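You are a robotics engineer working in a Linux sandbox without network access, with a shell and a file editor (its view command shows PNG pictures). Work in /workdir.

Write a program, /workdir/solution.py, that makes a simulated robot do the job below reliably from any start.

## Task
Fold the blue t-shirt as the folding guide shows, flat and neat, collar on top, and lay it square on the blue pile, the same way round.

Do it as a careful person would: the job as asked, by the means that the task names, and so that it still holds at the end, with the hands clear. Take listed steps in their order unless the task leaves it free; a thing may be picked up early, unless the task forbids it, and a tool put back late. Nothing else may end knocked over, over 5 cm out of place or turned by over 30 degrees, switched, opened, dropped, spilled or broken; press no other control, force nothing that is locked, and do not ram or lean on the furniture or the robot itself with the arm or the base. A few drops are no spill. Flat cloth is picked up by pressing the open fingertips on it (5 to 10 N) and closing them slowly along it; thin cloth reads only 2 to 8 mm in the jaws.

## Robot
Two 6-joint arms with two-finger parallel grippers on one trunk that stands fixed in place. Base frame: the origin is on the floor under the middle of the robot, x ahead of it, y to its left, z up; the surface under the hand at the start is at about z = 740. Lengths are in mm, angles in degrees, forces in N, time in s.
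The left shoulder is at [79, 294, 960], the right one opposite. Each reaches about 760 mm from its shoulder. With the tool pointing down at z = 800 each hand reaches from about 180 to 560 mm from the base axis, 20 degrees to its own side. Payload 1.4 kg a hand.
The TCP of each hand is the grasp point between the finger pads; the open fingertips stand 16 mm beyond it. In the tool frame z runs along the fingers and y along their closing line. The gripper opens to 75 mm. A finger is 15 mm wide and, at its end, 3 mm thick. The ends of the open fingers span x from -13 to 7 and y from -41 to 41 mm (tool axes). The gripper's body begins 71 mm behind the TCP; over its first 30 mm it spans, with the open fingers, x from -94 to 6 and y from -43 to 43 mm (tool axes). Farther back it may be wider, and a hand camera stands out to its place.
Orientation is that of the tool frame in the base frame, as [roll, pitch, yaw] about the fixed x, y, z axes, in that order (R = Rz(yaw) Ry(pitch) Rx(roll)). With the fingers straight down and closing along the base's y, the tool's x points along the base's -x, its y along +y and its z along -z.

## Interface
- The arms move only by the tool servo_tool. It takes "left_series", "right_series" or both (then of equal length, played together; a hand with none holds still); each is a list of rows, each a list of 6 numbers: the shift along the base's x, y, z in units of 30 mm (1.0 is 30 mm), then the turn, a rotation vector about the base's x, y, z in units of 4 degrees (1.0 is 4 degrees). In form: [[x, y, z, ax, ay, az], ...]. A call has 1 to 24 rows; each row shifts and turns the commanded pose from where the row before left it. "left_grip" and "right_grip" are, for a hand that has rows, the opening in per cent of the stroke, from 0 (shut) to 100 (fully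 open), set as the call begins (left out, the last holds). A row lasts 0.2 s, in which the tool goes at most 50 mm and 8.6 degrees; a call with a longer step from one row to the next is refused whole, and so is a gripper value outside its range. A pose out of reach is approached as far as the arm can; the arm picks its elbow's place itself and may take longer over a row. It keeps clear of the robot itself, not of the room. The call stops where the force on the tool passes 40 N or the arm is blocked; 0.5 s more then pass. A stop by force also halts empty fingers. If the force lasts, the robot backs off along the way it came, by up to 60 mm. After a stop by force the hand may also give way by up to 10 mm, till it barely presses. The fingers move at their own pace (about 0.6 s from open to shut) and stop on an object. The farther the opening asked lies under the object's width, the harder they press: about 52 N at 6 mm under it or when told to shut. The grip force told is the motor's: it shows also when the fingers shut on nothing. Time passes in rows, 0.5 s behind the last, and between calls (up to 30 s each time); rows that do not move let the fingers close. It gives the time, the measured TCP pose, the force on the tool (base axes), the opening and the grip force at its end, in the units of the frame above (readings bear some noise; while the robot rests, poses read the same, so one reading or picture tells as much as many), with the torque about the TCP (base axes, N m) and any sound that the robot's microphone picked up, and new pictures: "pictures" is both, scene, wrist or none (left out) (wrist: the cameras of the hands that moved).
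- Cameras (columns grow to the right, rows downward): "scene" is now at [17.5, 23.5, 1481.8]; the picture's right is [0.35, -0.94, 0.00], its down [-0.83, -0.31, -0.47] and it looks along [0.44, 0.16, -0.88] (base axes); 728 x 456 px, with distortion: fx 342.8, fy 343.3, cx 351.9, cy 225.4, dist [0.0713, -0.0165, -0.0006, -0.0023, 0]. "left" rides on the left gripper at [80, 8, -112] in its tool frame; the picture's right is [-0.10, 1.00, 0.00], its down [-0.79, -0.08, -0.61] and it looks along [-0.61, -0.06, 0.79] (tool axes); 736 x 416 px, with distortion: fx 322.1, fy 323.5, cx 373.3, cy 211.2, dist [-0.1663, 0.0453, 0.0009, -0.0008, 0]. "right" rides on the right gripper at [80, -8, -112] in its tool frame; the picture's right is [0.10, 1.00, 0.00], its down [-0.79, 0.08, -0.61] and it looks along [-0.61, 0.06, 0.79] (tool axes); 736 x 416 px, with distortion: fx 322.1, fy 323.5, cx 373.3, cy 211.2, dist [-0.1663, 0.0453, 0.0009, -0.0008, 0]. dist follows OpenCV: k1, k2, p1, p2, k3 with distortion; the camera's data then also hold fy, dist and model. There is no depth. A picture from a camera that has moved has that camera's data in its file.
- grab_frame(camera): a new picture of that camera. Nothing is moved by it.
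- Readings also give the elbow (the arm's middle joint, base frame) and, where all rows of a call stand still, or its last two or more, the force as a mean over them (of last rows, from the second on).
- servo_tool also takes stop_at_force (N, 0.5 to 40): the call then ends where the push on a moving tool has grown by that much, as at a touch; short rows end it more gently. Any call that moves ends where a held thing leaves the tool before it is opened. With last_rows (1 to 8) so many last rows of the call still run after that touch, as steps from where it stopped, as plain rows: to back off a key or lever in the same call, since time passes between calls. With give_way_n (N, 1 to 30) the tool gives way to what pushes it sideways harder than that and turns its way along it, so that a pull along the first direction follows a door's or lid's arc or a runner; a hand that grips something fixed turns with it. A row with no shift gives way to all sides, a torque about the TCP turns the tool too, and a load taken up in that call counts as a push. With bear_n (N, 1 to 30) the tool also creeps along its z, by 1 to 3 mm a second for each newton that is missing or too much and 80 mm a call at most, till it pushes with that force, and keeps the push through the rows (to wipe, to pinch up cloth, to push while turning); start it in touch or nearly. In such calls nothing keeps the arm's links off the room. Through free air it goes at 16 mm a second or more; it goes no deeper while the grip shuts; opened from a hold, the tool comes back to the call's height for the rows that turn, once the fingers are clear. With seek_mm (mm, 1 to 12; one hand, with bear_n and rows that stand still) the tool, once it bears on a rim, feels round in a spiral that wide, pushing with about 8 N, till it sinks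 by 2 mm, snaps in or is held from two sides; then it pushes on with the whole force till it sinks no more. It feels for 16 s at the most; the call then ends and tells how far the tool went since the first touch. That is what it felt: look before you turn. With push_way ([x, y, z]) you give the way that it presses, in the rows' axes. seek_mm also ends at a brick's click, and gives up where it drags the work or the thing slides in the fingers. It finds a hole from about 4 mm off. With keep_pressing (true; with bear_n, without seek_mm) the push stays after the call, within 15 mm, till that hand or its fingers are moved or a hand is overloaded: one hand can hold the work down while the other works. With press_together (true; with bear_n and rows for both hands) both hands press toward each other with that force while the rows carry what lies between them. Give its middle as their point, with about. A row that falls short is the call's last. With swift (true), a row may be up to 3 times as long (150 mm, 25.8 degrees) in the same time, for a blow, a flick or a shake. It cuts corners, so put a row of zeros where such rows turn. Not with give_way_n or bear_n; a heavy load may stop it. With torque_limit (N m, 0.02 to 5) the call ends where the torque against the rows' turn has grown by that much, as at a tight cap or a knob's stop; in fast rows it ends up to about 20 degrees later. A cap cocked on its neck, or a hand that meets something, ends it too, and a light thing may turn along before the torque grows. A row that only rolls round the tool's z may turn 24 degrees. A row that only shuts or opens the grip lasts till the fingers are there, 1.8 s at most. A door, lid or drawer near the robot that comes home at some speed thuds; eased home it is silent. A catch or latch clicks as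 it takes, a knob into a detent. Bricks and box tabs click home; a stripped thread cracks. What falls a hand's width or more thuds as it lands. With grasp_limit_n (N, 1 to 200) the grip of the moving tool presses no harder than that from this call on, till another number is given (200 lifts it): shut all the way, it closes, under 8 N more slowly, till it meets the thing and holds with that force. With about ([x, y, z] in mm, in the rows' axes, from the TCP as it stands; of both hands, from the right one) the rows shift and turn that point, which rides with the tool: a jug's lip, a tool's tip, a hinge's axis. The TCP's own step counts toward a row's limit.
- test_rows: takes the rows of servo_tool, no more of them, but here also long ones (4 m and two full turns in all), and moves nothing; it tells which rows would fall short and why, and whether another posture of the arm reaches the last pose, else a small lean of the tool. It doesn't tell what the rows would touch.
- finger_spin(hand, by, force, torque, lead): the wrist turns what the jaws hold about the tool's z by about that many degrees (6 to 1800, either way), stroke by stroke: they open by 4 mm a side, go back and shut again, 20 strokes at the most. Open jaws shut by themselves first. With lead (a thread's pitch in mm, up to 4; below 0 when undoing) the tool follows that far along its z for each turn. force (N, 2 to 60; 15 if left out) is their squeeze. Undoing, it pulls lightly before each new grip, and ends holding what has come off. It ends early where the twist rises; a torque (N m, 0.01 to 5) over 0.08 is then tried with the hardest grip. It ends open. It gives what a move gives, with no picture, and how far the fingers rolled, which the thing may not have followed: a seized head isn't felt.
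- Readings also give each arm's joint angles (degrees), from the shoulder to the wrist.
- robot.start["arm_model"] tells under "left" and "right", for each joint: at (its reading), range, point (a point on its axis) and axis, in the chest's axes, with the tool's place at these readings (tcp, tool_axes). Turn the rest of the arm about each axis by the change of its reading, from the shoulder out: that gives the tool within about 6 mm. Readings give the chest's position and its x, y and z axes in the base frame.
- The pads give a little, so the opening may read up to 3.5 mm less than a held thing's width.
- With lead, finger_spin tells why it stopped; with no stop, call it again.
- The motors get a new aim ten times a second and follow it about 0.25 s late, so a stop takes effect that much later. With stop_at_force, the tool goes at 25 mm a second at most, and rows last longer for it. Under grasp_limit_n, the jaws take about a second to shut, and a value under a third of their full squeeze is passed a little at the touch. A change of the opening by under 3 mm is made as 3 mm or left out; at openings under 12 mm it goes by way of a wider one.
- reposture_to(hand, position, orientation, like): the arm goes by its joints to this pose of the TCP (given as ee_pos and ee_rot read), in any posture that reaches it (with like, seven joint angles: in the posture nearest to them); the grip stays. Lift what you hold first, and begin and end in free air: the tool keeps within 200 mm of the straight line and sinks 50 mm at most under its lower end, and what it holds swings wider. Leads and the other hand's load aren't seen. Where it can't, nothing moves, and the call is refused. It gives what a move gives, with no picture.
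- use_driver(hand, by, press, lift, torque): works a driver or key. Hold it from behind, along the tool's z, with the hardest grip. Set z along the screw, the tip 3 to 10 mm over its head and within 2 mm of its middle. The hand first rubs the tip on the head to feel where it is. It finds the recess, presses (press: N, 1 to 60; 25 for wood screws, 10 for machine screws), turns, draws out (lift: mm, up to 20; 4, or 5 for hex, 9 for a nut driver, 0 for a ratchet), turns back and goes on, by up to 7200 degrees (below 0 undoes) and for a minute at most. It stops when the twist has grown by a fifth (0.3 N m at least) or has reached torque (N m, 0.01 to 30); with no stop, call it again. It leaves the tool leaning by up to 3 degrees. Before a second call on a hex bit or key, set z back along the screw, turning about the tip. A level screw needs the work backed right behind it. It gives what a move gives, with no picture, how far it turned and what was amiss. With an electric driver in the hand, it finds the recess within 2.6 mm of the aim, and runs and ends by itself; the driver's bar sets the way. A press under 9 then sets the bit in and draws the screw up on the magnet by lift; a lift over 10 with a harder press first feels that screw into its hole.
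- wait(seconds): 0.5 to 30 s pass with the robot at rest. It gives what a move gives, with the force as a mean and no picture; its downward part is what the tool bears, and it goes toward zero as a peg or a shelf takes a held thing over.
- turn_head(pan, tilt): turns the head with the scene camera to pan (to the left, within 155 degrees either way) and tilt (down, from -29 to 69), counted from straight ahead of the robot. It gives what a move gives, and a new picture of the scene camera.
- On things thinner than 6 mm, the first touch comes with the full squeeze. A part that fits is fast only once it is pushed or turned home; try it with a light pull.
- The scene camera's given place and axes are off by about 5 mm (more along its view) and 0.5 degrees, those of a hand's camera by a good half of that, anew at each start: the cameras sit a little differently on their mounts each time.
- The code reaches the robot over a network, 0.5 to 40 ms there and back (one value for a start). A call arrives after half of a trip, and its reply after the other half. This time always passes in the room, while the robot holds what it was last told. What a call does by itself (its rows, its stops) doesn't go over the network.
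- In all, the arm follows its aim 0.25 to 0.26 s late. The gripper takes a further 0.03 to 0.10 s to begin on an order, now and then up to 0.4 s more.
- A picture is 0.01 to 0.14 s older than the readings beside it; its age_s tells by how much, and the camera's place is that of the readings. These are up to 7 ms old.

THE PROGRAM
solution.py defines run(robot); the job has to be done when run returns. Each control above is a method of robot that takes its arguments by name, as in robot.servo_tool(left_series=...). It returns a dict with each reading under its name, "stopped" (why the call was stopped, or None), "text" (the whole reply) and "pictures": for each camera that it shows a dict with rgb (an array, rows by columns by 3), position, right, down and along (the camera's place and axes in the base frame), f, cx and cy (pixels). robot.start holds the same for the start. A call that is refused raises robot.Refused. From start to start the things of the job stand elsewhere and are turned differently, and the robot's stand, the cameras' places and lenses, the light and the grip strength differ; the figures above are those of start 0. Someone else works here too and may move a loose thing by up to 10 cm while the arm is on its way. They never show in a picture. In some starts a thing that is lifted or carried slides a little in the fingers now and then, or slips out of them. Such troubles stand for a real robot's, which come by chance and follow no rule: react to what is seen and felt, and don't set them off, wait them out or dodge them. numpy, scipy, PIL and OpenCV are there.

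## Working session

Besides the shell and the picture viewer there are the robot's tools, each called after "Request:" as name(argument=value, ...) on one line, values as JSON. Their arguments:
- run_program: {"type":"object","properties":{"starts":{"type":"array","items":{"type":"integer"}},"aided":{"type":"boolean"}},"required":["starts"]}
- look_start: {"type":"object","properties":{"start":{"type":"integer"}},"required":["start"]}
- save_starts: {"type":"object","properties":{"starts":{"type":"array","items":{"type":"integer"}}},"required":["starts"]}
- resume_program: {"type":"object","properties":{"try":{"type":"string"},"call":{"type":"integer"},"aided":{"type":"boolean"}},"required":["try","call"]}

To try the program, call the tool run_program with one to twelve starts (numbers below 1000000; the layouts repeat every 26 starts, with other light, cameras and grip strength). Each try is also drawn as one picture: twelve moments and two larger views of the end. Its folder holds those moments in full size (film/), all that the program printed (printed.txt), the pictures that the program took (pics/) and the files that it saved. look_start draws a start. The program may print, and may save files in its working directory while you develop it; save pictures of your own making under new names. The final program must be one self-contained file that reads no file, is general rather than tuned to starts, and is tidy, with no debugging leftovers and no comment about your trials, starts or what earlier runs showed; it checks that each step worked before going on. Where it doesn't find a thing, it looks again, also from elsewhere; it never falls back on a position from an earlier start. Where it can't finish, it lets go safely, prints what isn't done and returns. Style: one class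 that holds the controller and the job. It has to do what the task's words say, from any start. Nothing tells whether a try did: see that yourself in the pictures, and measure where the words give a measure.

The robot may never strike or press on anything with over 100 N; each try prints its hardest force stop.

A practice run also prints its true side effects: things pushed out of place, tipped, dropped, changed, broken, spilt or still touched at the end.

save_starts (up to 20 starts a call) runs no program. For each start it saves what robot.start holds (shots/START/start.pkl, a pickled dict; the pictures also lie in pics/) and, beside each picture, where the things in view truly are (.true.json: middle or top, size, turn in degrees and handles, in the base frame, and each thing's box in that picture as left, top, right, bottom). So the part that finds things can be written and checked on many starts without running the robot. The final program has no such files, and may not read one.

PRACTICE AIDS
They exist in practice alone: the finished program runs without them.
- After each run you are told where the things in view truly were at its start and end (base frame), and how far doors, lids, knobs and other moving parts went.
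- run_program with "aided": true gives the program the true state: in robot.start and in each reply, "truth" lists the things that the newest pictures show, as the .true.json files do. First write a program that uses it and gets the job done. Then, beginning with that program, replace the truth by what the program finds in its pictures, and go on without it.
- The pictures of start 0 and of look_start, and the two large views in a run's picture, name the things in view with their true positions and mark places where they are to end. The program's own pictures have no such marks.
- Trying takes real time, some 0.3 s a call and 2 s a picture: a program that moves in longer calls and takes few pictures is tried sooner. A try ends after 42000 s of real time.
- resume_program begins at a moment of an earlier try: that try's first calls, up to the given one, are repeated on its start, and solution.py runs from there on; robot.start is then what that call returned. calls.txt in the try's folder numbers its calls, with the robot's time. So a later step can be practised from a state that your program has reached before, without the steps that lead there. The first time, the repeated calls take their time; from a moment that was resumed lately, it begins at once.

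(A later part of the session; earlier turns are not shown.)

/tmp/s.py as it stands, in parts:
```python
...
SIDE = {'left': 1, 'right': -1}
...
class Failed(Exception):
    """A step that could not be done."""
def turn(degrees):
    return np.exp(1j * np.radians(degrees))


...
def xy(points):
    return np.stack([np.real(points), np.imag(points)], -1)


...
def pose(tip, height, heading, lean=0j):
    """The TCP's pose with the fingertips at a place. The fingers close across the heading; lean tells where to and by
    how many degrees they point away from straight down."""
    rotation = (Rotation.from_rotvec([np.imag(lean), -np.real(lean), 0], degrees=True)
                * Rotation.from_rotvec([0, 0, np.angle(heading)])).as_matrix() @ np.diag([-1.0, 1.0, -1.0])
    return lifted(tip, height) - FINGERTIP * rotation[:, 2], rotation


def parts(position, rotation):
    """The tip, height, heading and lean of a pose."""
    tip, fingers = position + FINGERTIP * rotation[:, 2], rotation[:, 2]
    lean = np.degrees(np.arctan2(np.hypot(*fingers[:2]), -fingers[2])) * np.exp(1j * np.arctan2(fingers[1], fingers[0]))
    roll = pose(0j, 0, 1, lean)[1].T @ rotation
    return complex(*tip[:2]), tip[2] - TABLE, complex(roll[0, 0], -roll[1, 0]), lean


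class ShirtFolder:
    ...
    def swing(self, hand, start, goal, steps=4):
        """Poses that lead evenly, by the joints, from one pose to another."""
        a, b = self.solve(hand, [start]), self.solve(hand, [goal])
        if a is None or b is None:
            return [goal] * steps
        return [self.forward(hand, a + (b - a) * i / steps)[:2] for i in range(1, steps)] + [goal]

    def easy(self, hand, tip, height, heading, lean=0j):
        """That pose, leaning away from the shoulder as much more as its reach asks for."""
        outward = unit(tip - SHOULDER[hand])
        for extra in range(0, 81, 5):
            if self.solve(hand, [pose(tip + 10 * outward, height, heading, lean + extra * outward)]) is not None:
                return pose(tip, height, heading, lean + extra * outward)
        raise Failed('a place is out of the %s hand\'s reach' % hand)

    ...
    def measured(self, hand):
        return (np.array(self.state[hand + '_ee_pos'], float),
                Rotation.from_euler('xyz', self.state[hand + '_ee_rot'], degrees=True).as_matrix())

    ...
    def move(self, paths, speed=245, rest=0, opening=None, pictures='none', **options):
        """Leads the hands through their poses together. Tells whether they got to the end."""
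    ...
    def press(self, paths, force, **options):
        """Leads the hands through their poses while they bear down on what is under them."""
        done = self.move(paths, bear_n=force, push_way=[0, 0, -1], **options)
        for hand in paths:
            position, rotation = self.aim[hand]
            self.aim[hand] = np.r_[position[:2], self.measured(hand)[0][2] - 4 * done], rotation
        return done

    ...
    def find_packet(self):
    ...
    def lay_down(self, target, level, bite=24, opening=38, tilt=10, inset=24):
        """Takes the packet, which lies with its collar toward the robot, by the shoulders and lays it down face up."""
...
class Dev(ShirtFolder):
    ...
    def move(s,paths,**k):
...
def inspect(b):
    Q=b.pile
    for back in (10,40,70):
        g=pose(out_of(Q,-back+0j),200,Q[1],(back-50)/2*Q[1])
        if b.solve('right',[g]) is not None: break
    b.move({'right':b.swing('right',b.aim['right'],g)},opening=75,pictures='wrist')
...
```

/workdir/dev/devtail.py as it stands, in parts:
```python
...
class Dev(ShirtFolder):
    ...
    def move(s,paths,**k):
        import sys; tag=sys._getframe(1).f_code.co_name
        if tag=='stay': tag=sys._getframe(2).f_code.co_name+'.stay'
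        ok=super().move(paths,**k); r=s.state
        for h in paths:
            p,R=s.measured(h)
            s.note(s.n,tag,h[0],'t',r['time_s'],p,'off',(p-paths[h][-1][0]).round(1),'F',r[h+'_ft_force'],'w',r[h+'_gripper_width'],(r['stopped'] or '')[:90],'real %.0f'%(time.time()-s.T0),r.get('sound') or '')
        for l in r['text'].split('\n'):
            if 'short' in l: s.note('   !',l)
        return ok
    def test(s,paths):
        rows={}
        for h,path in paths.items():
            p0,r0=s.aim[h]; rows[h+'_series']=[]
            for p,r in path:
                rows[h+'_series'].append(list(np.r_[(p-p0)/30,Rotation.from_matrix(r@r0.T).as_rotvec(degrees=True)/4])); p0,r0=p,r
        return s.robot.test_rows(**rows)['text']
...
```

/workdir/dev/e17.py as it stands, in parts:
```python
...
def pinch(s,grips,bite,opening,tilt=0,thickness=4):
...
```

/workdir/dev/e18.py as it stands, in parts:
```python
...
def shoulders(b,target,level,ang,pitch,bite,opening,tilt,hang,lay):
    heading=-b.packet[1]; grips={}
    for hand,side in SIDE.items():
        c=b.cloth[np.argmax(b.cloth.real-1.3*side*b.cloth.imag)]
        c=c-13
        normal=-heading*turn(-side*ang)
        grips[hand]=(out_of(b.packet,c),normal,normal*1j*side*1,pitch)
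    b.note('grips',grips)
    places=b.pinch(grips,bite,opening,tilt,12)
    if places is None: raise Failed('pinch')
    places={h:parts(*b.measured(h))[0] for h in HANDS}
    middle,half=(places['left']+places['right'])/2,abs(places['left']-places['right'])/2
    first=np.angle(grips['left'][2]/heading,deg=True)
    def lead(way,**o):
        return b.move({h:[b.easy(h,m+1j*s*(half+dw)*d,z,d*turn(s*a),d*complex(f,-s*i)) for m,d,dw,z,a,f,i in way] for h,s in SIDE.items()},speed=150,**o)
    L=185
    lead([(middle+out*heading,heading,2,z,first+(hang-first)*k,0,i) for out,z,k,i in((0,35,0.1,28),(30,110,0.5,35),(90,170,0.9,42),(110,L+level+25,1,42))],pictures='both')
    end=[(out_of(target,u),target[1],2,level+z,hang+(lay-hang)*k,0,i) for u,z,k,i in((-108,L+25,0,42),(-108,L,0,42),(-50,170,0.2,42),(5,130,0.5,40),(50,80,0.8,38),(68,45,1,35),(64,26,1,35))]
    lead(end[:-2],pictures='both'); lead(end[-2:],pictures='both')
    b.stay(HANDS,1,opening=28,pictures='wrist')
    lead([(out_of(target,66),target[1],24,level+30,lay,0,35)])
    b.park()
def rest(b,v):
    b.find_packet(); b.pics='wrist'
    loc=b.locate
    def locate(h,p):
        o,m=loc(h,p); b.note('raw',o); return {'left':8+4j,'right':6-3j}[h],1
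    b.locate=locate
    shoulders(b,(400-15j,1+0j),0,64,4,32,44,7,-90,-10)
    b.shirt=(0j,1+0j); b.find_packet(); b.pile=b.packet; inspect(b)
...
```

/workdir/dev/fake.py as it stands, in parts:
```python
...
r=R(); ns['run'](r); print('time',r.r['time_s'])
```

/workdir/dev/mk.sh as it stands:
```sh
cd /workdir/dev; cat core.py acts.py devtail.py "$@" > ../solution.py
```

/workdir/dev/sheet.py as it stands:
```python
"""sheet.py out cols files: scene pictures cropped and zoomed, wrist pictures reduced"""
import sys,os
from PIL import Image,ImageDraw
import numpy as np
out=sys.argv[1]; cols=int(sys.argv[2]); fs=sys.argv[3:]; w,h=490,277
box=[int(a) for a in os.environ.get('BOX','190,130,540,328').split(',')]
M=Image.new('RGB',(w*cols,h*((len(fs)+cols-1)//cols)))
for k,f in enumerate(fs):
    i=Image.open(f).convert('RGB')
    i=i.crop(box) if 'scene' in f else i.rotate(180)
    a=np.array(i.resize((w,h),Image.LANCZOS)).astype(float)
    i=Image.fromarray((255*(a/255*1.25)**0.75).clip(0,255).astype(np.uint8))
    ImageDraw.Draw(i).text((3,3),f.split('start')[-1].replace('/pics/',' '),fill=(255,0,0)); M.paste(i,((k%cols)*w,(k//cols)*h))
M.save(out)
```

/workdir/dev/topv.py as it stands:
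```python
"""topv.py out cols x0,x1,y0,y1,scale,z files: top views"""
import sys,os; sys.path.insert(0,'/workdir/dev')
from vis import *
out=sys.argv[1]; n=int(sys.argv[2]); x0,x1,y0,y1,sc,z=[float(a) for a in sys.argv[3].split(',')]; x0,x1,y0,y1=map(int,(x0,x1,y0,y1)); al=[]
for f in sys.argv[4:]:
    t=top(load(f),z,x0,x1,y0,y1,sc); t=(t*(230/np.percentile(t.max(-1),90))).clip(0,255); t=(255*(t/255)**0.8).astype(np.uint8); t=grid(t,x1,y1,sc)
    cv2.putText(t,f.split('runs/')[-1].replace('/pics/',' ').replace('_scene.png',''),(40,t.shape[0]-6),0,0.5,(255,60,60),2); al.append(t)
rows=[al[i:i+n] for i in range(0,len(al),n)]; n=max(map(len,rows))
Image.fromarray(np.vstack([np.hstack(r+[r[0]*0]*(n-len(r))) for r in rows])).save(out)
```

View /tmp/b.png

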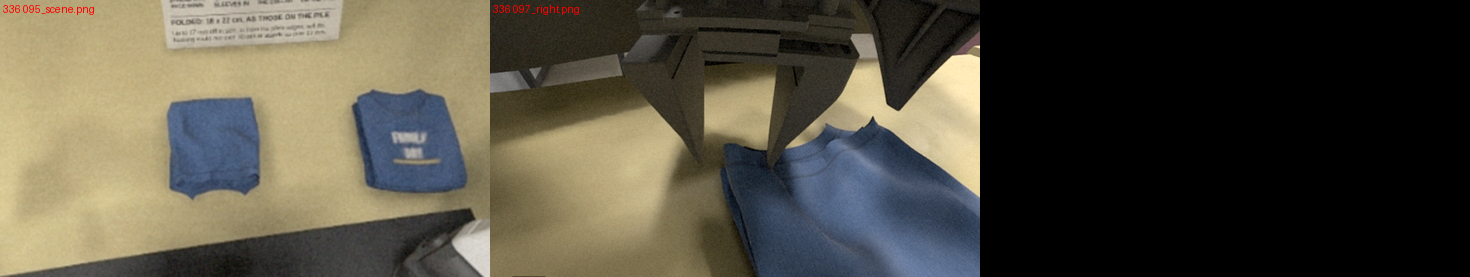

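```bash
cd /workdir; python3 - <<'E'
s=open('dev/e18.py').read()
s=s.replace("""    places=b.pinch(grips,bite,opening,tilt,12)
    if places is None: raise Failed('pinch')
""","""    for h,s in SIDE.items():
        if b.pinch({h:grips[h]},bite,opening,tilt,12) is None: raise Failed('pinch')
        tip,z,hd,_=parts(*b.aim[h])
        if s>0: b.move({h:[pose(tip,z+12,hd*turn(8),-40j*heading)]})
""").replace("(0,35,0.1,28),(30,110,0.5,35)","(0,35,0.15,40),(30,110,0.5,40)")
open('dev/e18.py','w').write(s)
E
sh dev/mk.sh e18.py;  python3 dev/fake.py 24 /workdir/runs/038_start336/pics/093_scene.png
```

```text
time 37.400000000000006
```

Request:
resume_program(try="038_start336", call=70, aided=true)

```text
start 336: the program ran to its end; ended at 178 s after 26 calls; force stops 0; side effects: none; picture: runs/043_start336/film.png
truly, at the start (base frame, mm): blue t-shirt middle [454.0, -22.0, 742.0], its own corners (two of the hem, then the upper outer ends) [[218.0, -183.0, 742.0], [227.0, 150.0, 742.0], [573.0, 227.0, 742.0], [563.0, -277.0, 743.0]], the middle of its top edge [657.0, -27.0, 742.0], 100% lying open; folded blue t-shirt middle [338.0, -425.0, 792.0], turned -98.0 degrees; folded blue t-shirt middle [340.0, -433.0, 771.0], turned -97.0 degrees; folded blue t-shirt middle [346.0, -430.0, 750.0], turned -100.0 degrees; folding guide middle [756.0, -175.0, 873.0], turned -95.0 degrees
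truly, at the end (base frame, mm): blue t-shirt middle [384.0, 9.0, 759.0], its own corners (two of the hem, then the upper outer ends) [[478.0, 9.0, 762.0], [502.0, -45.0, 747.0], [394.0, 57.0, 775.0], [378.0, -34.0, 754.0]], the middle of its top edge [403.0, 45.0, 783.0], 25% lying open
```

```bash
cd /workdir; for r in 043; do grep -E "press|raw|short|stopped|FAIL|lead" runs/${r}_*/log.txt | cut -c1-150 | head -14; done; f(){ P=runs/$1_start336/pics; echo $(ls $P/*left.png | sed -n '2,5p') $(ls $P/*right.png | sed -n '2p') $(ls $P/*scene.png | tail -4 | sed -n '1,2p;4p') $(ls $P/*right.png | tail -1); }; python3 dev/sheet.py /tmp/b.png 3 $(f 043)
```

```text
raw (13+6j)
10 press l t 143.7 [336.9  38.7 756.7] off [ 3.7 -0.4  4.3] F [0.1, 1.4, 11.1] w 4.5  real 84 
raw (7+6j)
18 press r t 155.7 [323.4 -82.9 765.5] off [3.7 3.  5.1] F [-1.2, -0.3, 9.3] w 3.9  real 267 
19 lead l t 158.9 [437.5  52.1 961.4] off [-1.8  2.  -0.5] F [-3.4, 1.2, -2.0] w 4.5  real 317 
19 lead r t 158.9 [434.8 -95.4 962.9] off [0.2 1.5 1. ] F [-3.2, -0.6, -1.4] w 3.9  real 317 
20 lead l t 162.2 [447.5  60.2 834.6] off [-2.5  2.5  2. ] F [-2.0, 0.8, 0.9] w 4.5  real 362 
20 lead r t 162.2 [449.  -86.3 834.6] off [-1.   1.4  2. ] F [-4.2, -1.8, 1.1] w 3.9  real 362 
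21 lead l t 163.4 [462.2  59.2 781.4] off [-1.8  2.2  2.3] F [0.8, -0.4, 1.9] w 4.5  real 379 
21 lead r t 163.4 [463.5 -84.4 782.5] off [-0.5  2.6  3.4] F [-0.8, 0.0, 0.9] w 3.9  real 379 
23 lead l t 169.7 [463.8  81.4 780. ] off [-2.2  2.4 -3.1] F [2.1, -0.5, -1.4] w 28.5  real 432 
23 lead r t 169.7 [ 464.6 -107.9  783.2] off [-1.4  1.1  0.1] F [3.2, 0.3, -1.3] w 27.9  real 432 
```

View /tmp/b.png

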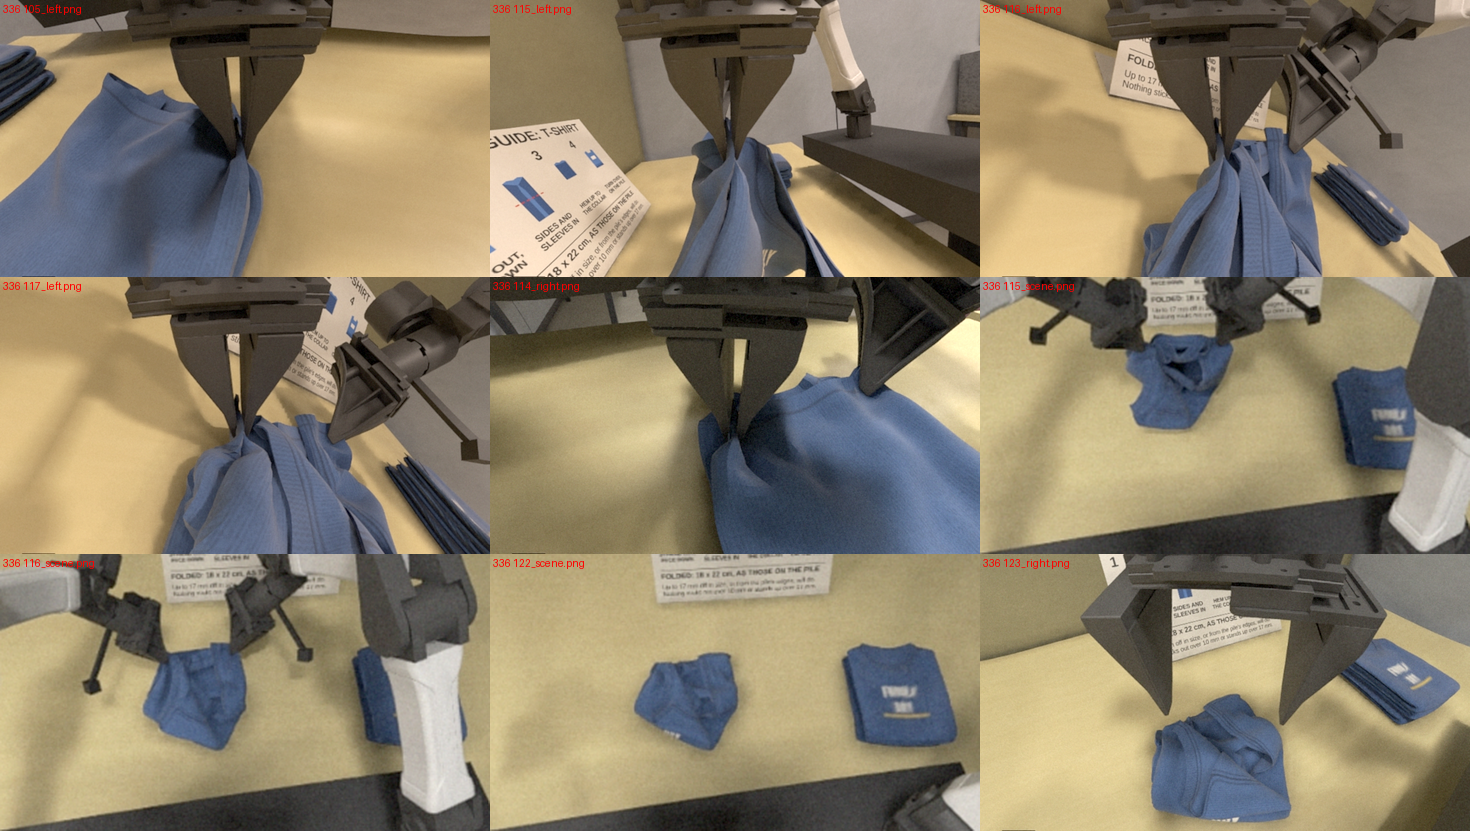

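```bash
cd /workdir; python3 - <<'E'
s=open('dev/e18.py').read()
s=s.replace("b.pinch({h:grips[h]},bite,opening,tilt,12)","b.pinch({h:grips[h]},bite,opening,tilt+(s<0)*7,12)").replace("64,4,32,44,7","66,0,32,44,7")
open('dev/e18.py','w').write(s)
s=open('dev/devtail.py').read()
s=s.replace("'F',r[h+'_ft_force'],'w'","'F',r[h+'_ft_force'],'cop',s.cop(h),'w'")
s=s.replace("    def test(s,paths):","""    def cop(s,h):
        p,R=s.measured(h); F=np.array(s.state[h+'_ft_force']); T=1000*np.array(s.state[h+'_wrist_torque'])-np.cross(16*R[:,2],F)
        return round(float((R.T@T)[0]/(R.T@F)[2])) if F[2]>4 else '-'
    def test(s,paths):""")
open('dev/devtail.py','w').write(s)
E
sh dev/mk.sh e18.py;  python3 dev/fake.py 24 /workdir/runs/038_start336/pics/093_scene.png
```

```text
time 36.900000000000006
```

Request:
resume_program(try="038_start336", call=70, aided=true)

```text
start 336: the program ran to its end; ended at 177 s after 25 calls; force stops 0; side effects: none; picture: runs/044_start336/film.png
truly, at the start (base frame, mm): blue t-shirt middle [454.0, -22.0, 742.0], its own corners (two of the hem, then the upper outer ends) [[218.0, -183.0, 742.0], [227.0, 150.0, 742.0], [573.0, 227.0, 742.0], [563.0, -277.0, 743.0]], the middle of its top edge [657.0, -27.0, 742.0], 100% lying open; folded blue t-shirt middle [338.0, -425.0, 792.0], turned -98.0 degrees; folded blue t-shirt middle [340.0, -433.0, 771.0], turned -97.0 degrees; folded blue t-shirt middle [346.0, -430.0, 750.0], turned -100.0 degrees; folding guide middle [756.0, -175.0, 873.0], turned -95.0 degrees
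truly, at the end (base frame, mm): blue t-shirt middle [387.0, 8.0, 759.0], its own corners (two of the hem, then the upper outer ends) [[478.0, 9.0, 757.0], [505.0, -41.0, 747.0], [397.0, 57.0, 769.0], [373.0, -35.0, 754.0]], the middle of its top edge [403.0, 44.0, 778.0], 26% lying open
```

```bash
cd /workdir; for r in 044; do grep -E "press|raw|short|stopped|FAIL|cop -?[0-9]" runs/${r}_*/log.txt | cut -c1-150 | head -14; done; f(){ P=runs/$1_start336/pics; echo $(ls $P/*left.png | sed -n '2,5p') $(ls $P/*right.png | sed -n '2p') $(ls $P/*scene.png | tail -4 | sed -n '1,2p;4p') $(ls $P/*right.png | tail -1); }; python3 dev/sheet.py /tmp/b.png 3 $(f 044)
```

```text
raw (13+6j)
9 nudge l t 142.4 [321.6  60.5 756.8] off [-1.3  2.2  2.8] F [-1.5, 0.6, 4.6] cop 5 w 43.8  real 61 
10 press l t 143.7 [335.7  38.2 757.1] off [4.6 0.1 4.7] F [-0.4, 2.4, 9.4] cop 9 w 4.5  real 83 
raw (5+7j)
16 nudge r t 153.6 [ 306.5 -105.   765. ] off [-1.3  1.1  3.5] F [-3.2, -2.3, 14.4] cop 26 w 44.1  real 239 
17 press r t 155.0 [321.1 -82.2 766.6] off [4.  4.6 8.3] F [-0.8, -1.5, 6.0] cop -3 w 4.2  real 264 
```

View /tmp/b.png

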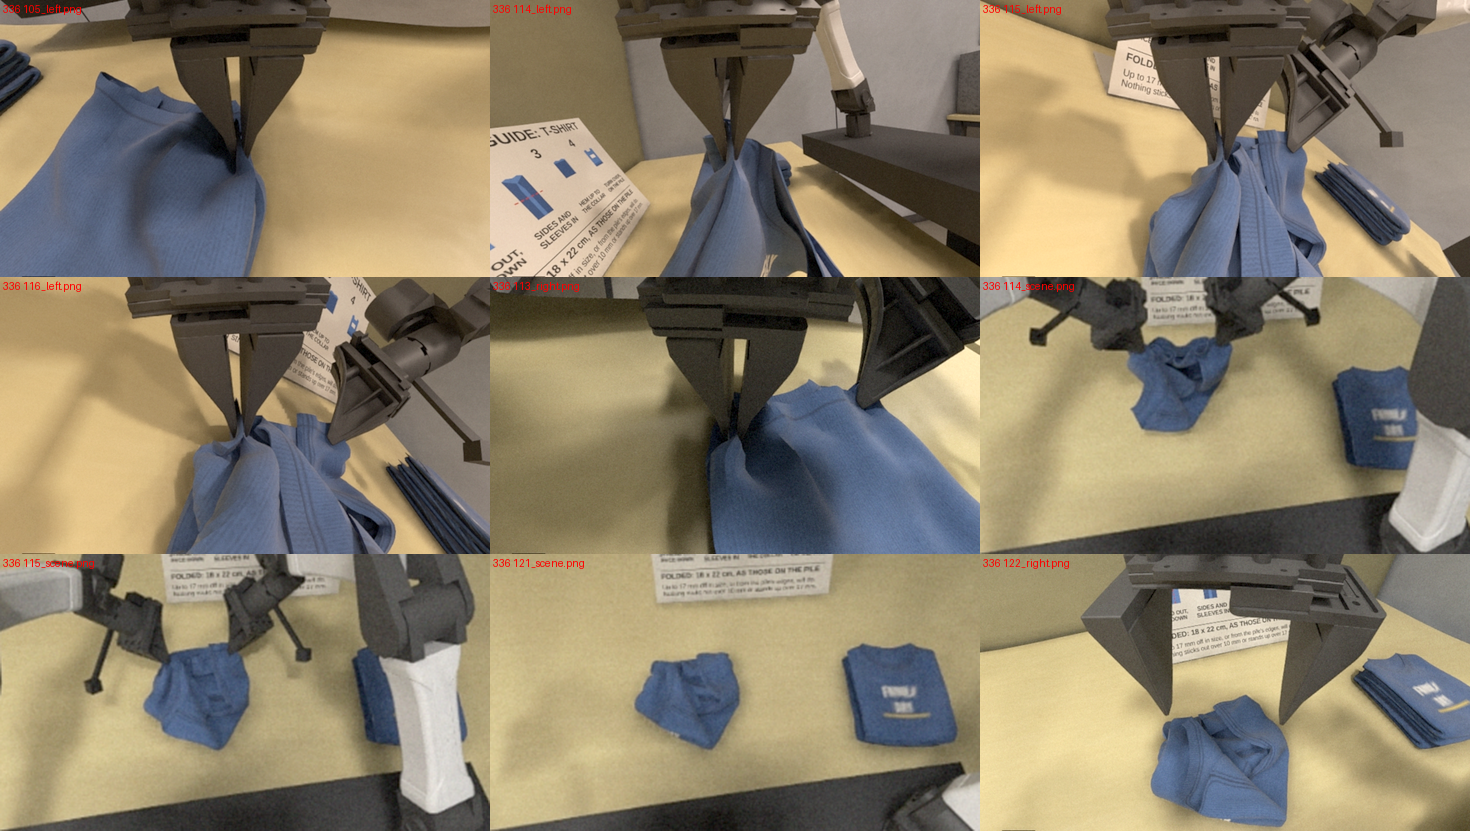

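```bash
cd /workdir; cat > dev/zoom.py <<'E'
"""zoom.py out cols files: the fingertips' part of wrist pictures"""
import sys
from PIL import Image,ImageDraw
import numpy as np
out=sys.argv[1]; cols=int(sys.argv[2]); fs=sys.argv[3:]; w,h=390,330
M=Image.new('RGB',(w*cols,h*((len(fs)+cols-1)//cols)))
for k,f in enumerate(fs):
    i=Image.open(f).convert('RGB').rotate(180).crop((235,125,495,345))
    a=np.array(i.resize((w,h),Image.LANCZOS)).astype(float); a=a/np.percentile(a[...,2],97)*0.8
    i=Image.fromarray((255*a**0.8).clip(0,255).astype(np.uint8))
    ImageDraw.Draw(i).text((3,3),f.split('runs/')[-1].replace('/pics/',' '),fill=(255,0,0)); M.paste(i,((k%cols)*w,(k//cols)*h))
M.save(out)
E
g(){ ls runs/$1_start336/pics/*$2.png | sed -n "$3"; }; python3 dev/zoom.py /tmp/b.png 4 $(g 044 right 1,2p) $(g 044 left 1,2p) $(g 041 right 1,2p) $(g 041 left 1,2p)
```

```text
(no output)
```

View /tmp/b.png

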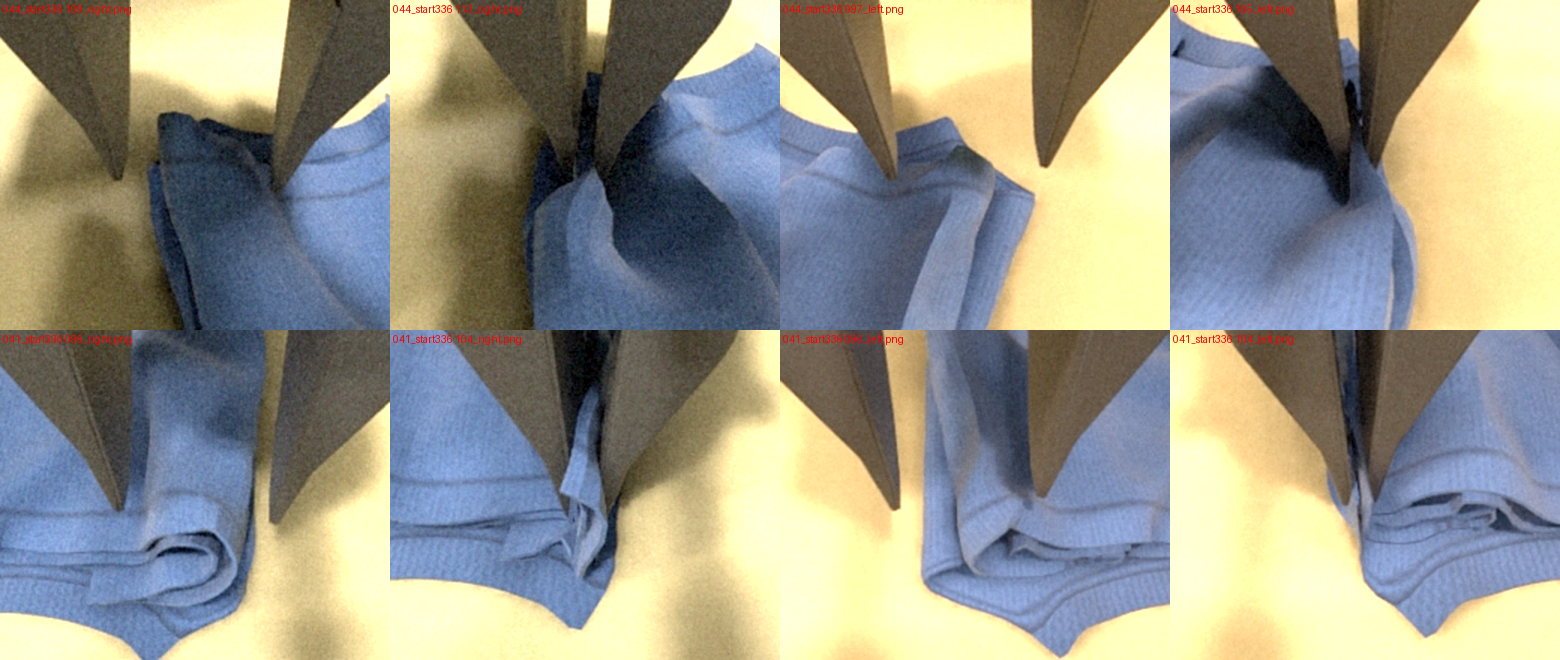

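```bash
cd /workdir; python3 - <<'E'
s=open('dev/e18.py').read()
s=s.replace("tilt+(s<0)*7","tilt").replace("66,0,32,44,7","66,0,46,58,9").replace("c=c-13","c=c-10")
open('dev/e18.py','w').write(s)
E
sh dev/mk.sh e18.py;  python3 dev/fake.py 24 /workdir/runs/038_start336/pics/093_scene.png
```

```text
time 36.800000000000004
```

Request:
resume_program(try="038_start336", call=70, aided=true)

```text
start 336: the program ran to its end; ended at 174 s after 25 calls; force stops 0; side effects: none; picture: runs/045_start336/film.png
truly, at the start (base frame, mm): blue t-shirt middle [454.0, -22.0, 742.0], its own corners (two of the hem, then the upper outer ends) [[218.0, -183.0, 742.0], [227.0, 150.0, 742.0], [573.0, 227.0, 742.0], [563.0, -277.0, 743.0]], the middle of its top edge [657.0, -27.0, 742.0], 100% lying open; folded blue t-shirt middle [338.0, -425.0, 792.0], turned -98.0 degrees; folded blue t-shirt middle [340.0, -433.0, 771.0], turned -97.0 degrees; folded blue t-shirt middle [346.0, -430.0, 750.0], turned -100.0 degrees; folding guide middle [756.0, -175.0, 873.0], turned -95.0 degrees
truly, at the end (base frame, mm): blue t-shirt middle [397.0, -18.0, 758.0], its own corners (two of the hem, then the upper outer ends) [[481.0, 3.0, 759.0], [492.0, -52.0, 754.0], [387.0, 45.0, 774.0], [401.0, -53.0, 755.0]], the middle of its top edge [480.0, -30.0, 777.0], 23% lying open; folded blue t-shirt middle [338.0, -425.0, 792.0], turned -98.0 degrees
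```

```bash
cd /workdir; r=$(ls runs | tail -1 | cut -c1-3); grep -E "press|raw|short|stopped|FAIL|cop -?[0-9]" runs/${r}_*/log.txt | cut -c1-150 | head -14; f(){ P=runs/$1_start336/pics; echo $(ls $P/*left.png | sed -n '2,5p') $(ls $P/*right.png | sed -n '2p') $(ls $P/*scene.png | tail -4 | sed -n '1,2p;4p') $(ls $P/*right.png | tail -1); }; python3 dev/sheet.py /tmp/b.png 3 $(f $r)
```

```text
raw (13+6j)
8 nudge l t 141.8 [320.6  56.6 758.3] off [-2.2  4.1  2.4] F [-2.8, 1.6, 8.3] cop -13 w 57.6  real 37 
9 press l t 143.5 [338.1  25.4 757. ] off [ 4.5 -0.6  3.8] F [-1.7, 2.4, 8.4] cop 14 w 5.7  real 62 
raw (10+4j)
16 nudge r t 154.1 [306.4 -99.1 763.8] off [-2.2 -0.1  2.8] F [-4.0, -0.7, 11.2] cop 19 w 57.6  real 200 
17 press r t 155.6 [326.6 -69.9 765.2] off [5.5 3.3 6.9] F [-1.6, -0.6, 11.1] cop 2 w 7.2  real 250 
```

View /tmp/b.png

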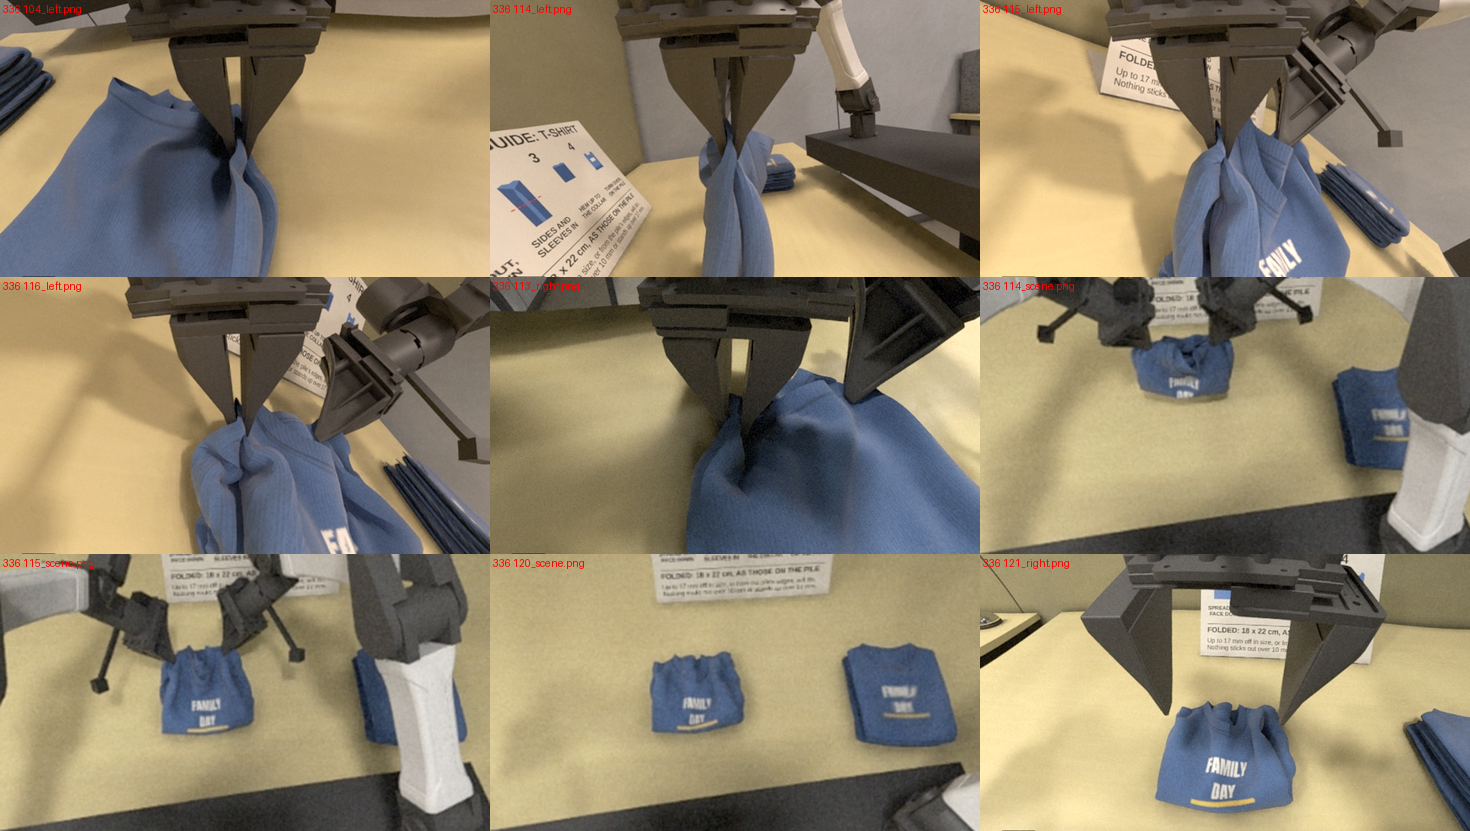

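```bash
cd /workdir; cat > dev/e19.py <<'E'
def nudge(s,shifts,force,**o):
    return s.move({h:[(s.aim[h][0]+sh-[0,0,np.clip((force-s.state[h+'_ft_force'][2])/3,-1.0,3)],s.aim[h][1])] for h,sh in shifts.items()},**o)
def feel(s,hands,force=10):
    todo=list(hands)
    for _ in range(12):
        todo=[h for h in todo if s.state[h+'_ft_force'][2]<4.5]
        if not todo: return True
        nudge(s,{h:0 for h in todo},11)
    return False
def pinch(s,grips,bite,opening,tilt=0,thickness=4):
    def over(hand, offset, height):
        edge, normal, heading, pitch = grips[hand]
        return pose(edge + offset - normal * (bite - half.real), touch + height, heading, 25 * heading - tilt * normal)
    half = opening / 2 * turn(tilt)
    touch, paths = max(half.imag+3, thickness - half.imag), {}
    found={'left':9+4j,'right':7-3j}
    for hand, (edge, normal, heading, pitch) in grips.items():
        above = s.easy(hand, edge + s.offset, 120, heading, pitch * heading - tilt * normal)
        paths[hand] = s.swing(hand, s.aim[hand], above) + [over(hand, found[hand], 30),over(hand, found[hand], {'left':-2,'right':5}[hand])]
    s.move(paths, opening=opening); feel(s,grips)
    n=s.steps
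    for i in range(1,n+1):
        w=opening*(1-i/n); d=half/n
        s.press({h:[(s.aim[h][0]+np.r_[xy(-g[1]*d.real),(3 if i>1 else 0)-d.imag],s.aim[h][1])] for h,g in grips.items()},s.force,speed=40,rest=1,opening=w,grasp_limit_n=45,pictures='wrist' if i in((n+1)//2,n) else 'none')
    return {hand: parts(*s.aim[hand])[0] for hand in grips}
Dev.pinch=pinch
def rest(b,v):
    b.find_packet()
    if b.k%2==0: b.steps=6; b.force=5; g=dict(bite=50,opening=60,tilt=13)
    else: b.steps=1; b.force=10; g=dict(bite=56,opening=54,tilt=12)
    b.lay_down((400-15j,1+0j),0,inset=26,**g); b.shirt=(0j,1+0j); b.find_packet(); b.pile=b.packet; inspect(b)
def run(robot):
    b=Dev(robot); b.shirt=(0j,-1+0j); b.offset=4-2j
    try: rest(b,0)
    except Failed as e: print('FAILED',e)
E
sh dev/mk.sh e19.py;  python3 dev/fake.py 24 /workdir/runs/038_start336/pics/093_scene.png
```

```text
time 26.799999999999997
```

Request:
resume_program(try="038_start336", call=70, aided=true)

```text
start 336: the program ran to its end; ended at 165 s after 17 calls; force stops 0; side effects: none; picture: runs/046_start336/film.png
truly, at the start (base frame, mm): blue t-shirt middle [454.0, -22.0, 742.0], its own corners (two of the hem, then the upper outer ends) [[218.0, -183.0, 742.0], [227.0, 150.0, 742.0], [573.0, 227.0, 742.0], [563.0, -277.0, 743.0]], the middle of its top edge [657.0, -27.0, 742.0], 100% lying open; folded blue t-shirt middle [338.0, -425.0, 792.0], turned -98.0 degrees; folded blue t-shirt middle [340.0, -433.0, 771.0], turned -97.0 degrees; folded blue t-shirt middle [346.0, -430.0, 750.0], turned -100.0 degrees; folding guide middle [756.0, -175.0, 873.0], turned -95.0 degrees
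truly, at the end (base frame, mm): blue t-shirt middle [431.0, -24.0, 758.0], its own corners (two of the hem, then the upper outer ends) [[527.0, 27.0, 751.0], [538.0, -64.0, 756.0], [415.0, 36.0, 773.0], [454.0, -66.0, 761.0]], the middle of its top edge [509.0, -41.0, 751.0], 23% lying open; folding guide middle [747.0, -174.0, 873.0], turned -94.0 degrees; folded blue t-shirt middle [338.0, -425.0, 792.0], turned -98.0 degrees; folded blue t-shirt middle [340.0, -433.0, 771.0], turned -97.0 degrees; folded blue t-shirt middle [346.0, -430.0, 750.0], turned -100.0 degrees
```

Request:
resume_program(try="038_start336", call=70, aided=true)

```text
start 336: the program ran to its end; ended at 160 s after 12 calls; force stops 0; side effects: none; picture: runs/047_start336/film.png
truly, at the start (base frame, mm): blue t-shirt middle [454.0, -22.0, 742.0], its own corners (two of the hem, then the upper outer ends) [[218.0, -183.0, 742.0], [227.0, 150.0, 742.0], [573.0, 227.0, 742.0], [563.0, -277.0, 743.0]], the middle of its top edge [657.0, -27.0, 742.0], 100% lying open; folded blue t-shirt middle [338.0, -425.0, 792.0], turned -98.0 degrees; folded blue t-shirt middle [340.0, -433.0, 771.0], turned -97.0 degrees; folded blue t-shirt middle [346.0, -430.0, 750.0], turned -100.0 degrees; folding guide middle [756.0, -175.0, 873.0], turned -95.0 degrees
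truly, at the end (base frame, mm): blue t-shirt middle [451.0, -15.0, 757.0], its own corners (two of the hem, then the upper outer ends) [[545.0, 22.0, 750.0], [549.0, -45.0, 769.0], [450.0, 48.0, 770.0], [469.0, -62.0, 750.0]], the middle of its top edge [534.0, -20.0, 770.0], 25% lying open; folding guide middle [747.0, -174.0, 873.0], turned -94.0 degrees; folded blue t-shirt middle [338.0, -425.0, 792.0], turned -98.0 degrees
```

```bash
cd /workdir; for r in 046 047; do grep -E "press|raw|short|stopped|FAIL|cop -?[0-9]" runs/${r}_*/log.txt | cut -c1-130 | head -16; done; f(){ P=runs/$1_start336/pics; echo $(ls $P/*left.png | tail -3 | head -2) $(ls $P/*right.png | tail -4 | head -2) $(ls $P/*scene.png | tail -1) $(ls $P/*right.png | tail -1); }; python3 dev/sheet.py /tmp/b.png 3 $(f 046) $(f 047)
```

```text
4 nudge l t 137.4 [310.7  50.4 758.8] off [-2.5  1.   2.8] F [-1.4, 2.7, 11.1] cop -33 w 59.7  real 66 
4 nudge r t 137.4 [ 298.4 -100.7  764.9] off [-1.4  1.   2. ] F [-1.3, -3.2, 7.8] cop 26 w 60.0  real 66 
5 press l t 138.3 [310.8  50.8 758. ] off [-7.2  1.7  3.1] F [-5.0, 3.3, 8.9] cop -19 w 51.6  real 90 
5 press r t 138.3 [ 300.3 -101.6  764.2] off [-4.4  0.4  2.5] F [-0.6, -0.3, 1.8] cop - w 50.1  real 90 
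6 press l t 139.2 [319.8  48.7 759.9] off [-3.1  0.   4. ] F [-1.5, 1.7, 0.2] cop - w 39.6  real 123 
6 press r t 139.2 [ 308.7 -101.9  765.3] off [-0.8  0.5  3.2] F [-1.2, -0.1, 1.4] cop - w 39.3  real 123 
7 press l t 140.1 [325.5  49.3 757.3] off [-2.3  1.  -0.5] F [-0.1, 0.7, 2.7] cop - w 28.2  real 156 
7 press r t 140.1 [ 314.1 -100.9  763.5] off [-0.3  1.9  0.3] F [-1.9, -2.1, 8.1] cop -2 w 28.2  real 156 
8 press l t 141.1 [330.4  48.1 756.2] off [-2.2  0.2  1. ] F [-1.4, 0.2, 3.3] cop - w 18.9  real 183 
8 press r t 141.1 [ 319.1 -100.5  764.3] off [-0.1  2.7  2.9] F [-2.0, -0.6, 6.9] cop -4 w 19.2  real 183 
9 press l t 142.1 [335.9  46.3 755.7] off [-1.6 -1.2  1.6] F [-1.1, -0.6, 1.5] cop - w 10.2 stopped in row 2 (right hand): the hel
9 press r t 142.1 [324.6 -98.6 766.7] off [0.5 5.  4.5] F [-0.3, 0.3, 1.6] cop - w 9.9 stopped in row 2 (right hand): the held thi
10 press l t 143.1 [343.1  43.5 756.3] off [ 2.3 -2.4 -1.3] F [-3.6, 0.9, 6.0] cop 10 w 3.3  real 240 
10 press r t 143.1 [330.  -97.1 766.7] off [ 0.5  1.9 -1.9] F [-2.0, -0.1, 4.5] cop 0 w 5.7  real 240 
4 nudge l t 137.4 [319.4  49.6 758.2] off [-2.8  0.9  3.3] F [-1.2, 2.1, 8.4] cop -35 w 53.7  real 40 
4 nudge r t 137.4 [ 308.1 -100.8  763.9] off [-0.8  1.6  2.1] F [-2.3, -4.0, 11.4] cop 24 w 54.0  real 40 
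5 press l t 138.9 [347.8  46.1 758.3] off [-0.8 -0.6  9. ] F [-1.2, 0.0, 3.5] cop - w 7.2  real 73 
5 press r t 138.9 [342.4 -96.5 764. ] off [7.2 8.  7.8] F [-2.5, -1.1, 8.7] cop -2 w 7.5  real 73 
```

View /tmp/b.png

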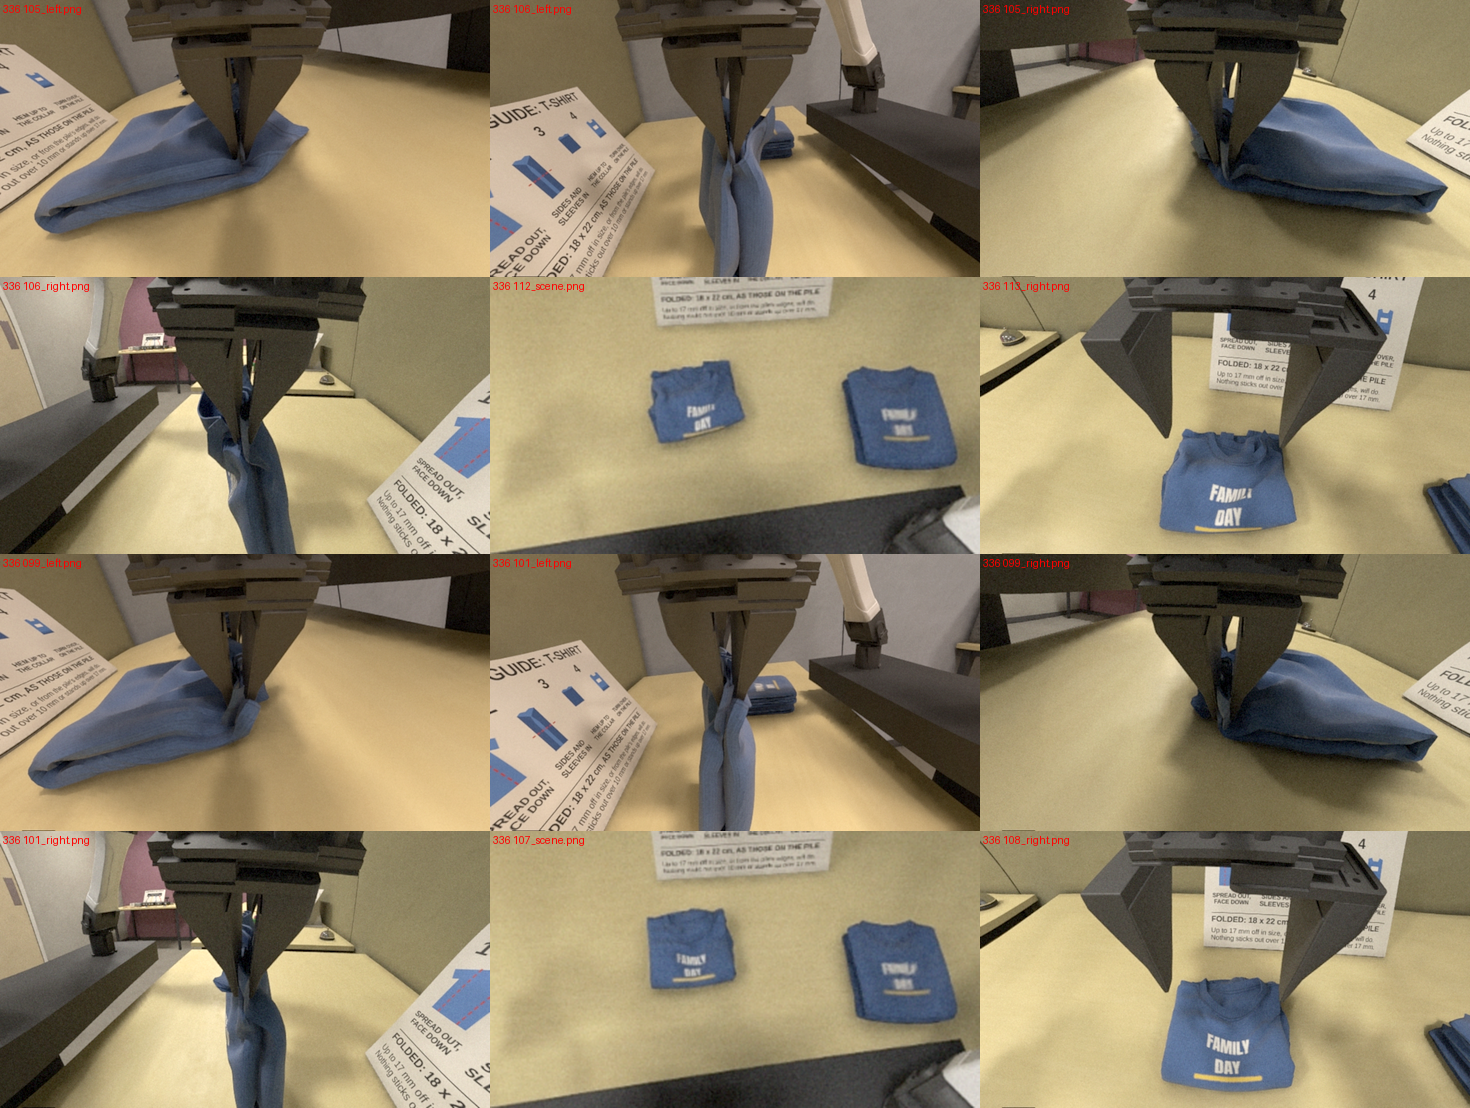

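```bash
cd /workdir; grep -E "look|packet" runs/047_*/log.txt | cut -c1-260; P=runs/047_start336/pics; python3 dev/topv.py /tmp/a.png 2 280,600,-180,140,0.6,758 $P/108_right.png; python3 dev/topv.py /tmp/c.png 2 180,500,-585,-265,0.6,800 $P/107_scene.png; python3 - <<'E'
from PIL import Image
a=Image.open('/tmp/a.png'); c=Image.open('/tmp/c.png'); b=Image.open('/workdir/runs/047_start336/pics/108_right.png').rotate(180).crop((240,190,500,416)).resize((610,530),Image.LANCZOS)
M=Image.new('RGB',(a.width+c.width+610,534)); M.paste(a,(0,0)); M.paste(c,(a.width,0)); M.paste(b,(a.width+c.width,0)); M.save('/tmp/b.png')
E
ls runs/047_start336/film
```

```text
1 look {'centre': [401.0, -38.0, 752.0], 'corners': [[307.0, 64.0, 746.0], [288.0, -114.0, 744.0], [478.0, -136.0, 752.0], [500.0, 46.0, 749.0]], 'top_z': 785.0, 'own_corners': [[308.0, 8.0, 747.0], [292.0, -73.0, 746.0], [388.0, 29.0, 749.0], [366.0, -83.0, 7
packet (388-33j) 178.2 (217+187j)
11 look {'centre': [451.0, -15.0, 757.0], 'corners': [[379.0, 77.0, 744.0], [369.0, -98.0, 758.0], [551.0, -104.0, 750.0], [551.0, 73.0, 750.0]], 'top_z': 802.0, 'own_corners': [[545.0, 22.0, 750.0], [549.0, -45.0, 769.0], [450.0, 48.0, 770.0], [469.0, -62.0, 
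packet (458-11j) -0.6 (187+180j)
00_130s.png
01_131s.png
02_131s.png
03_139s.png
04_141s.png
05_141s.png
06_146s.png
07_146s.png
08_156s.png
09_156s.png
10_156s.png
11_160s.png
```

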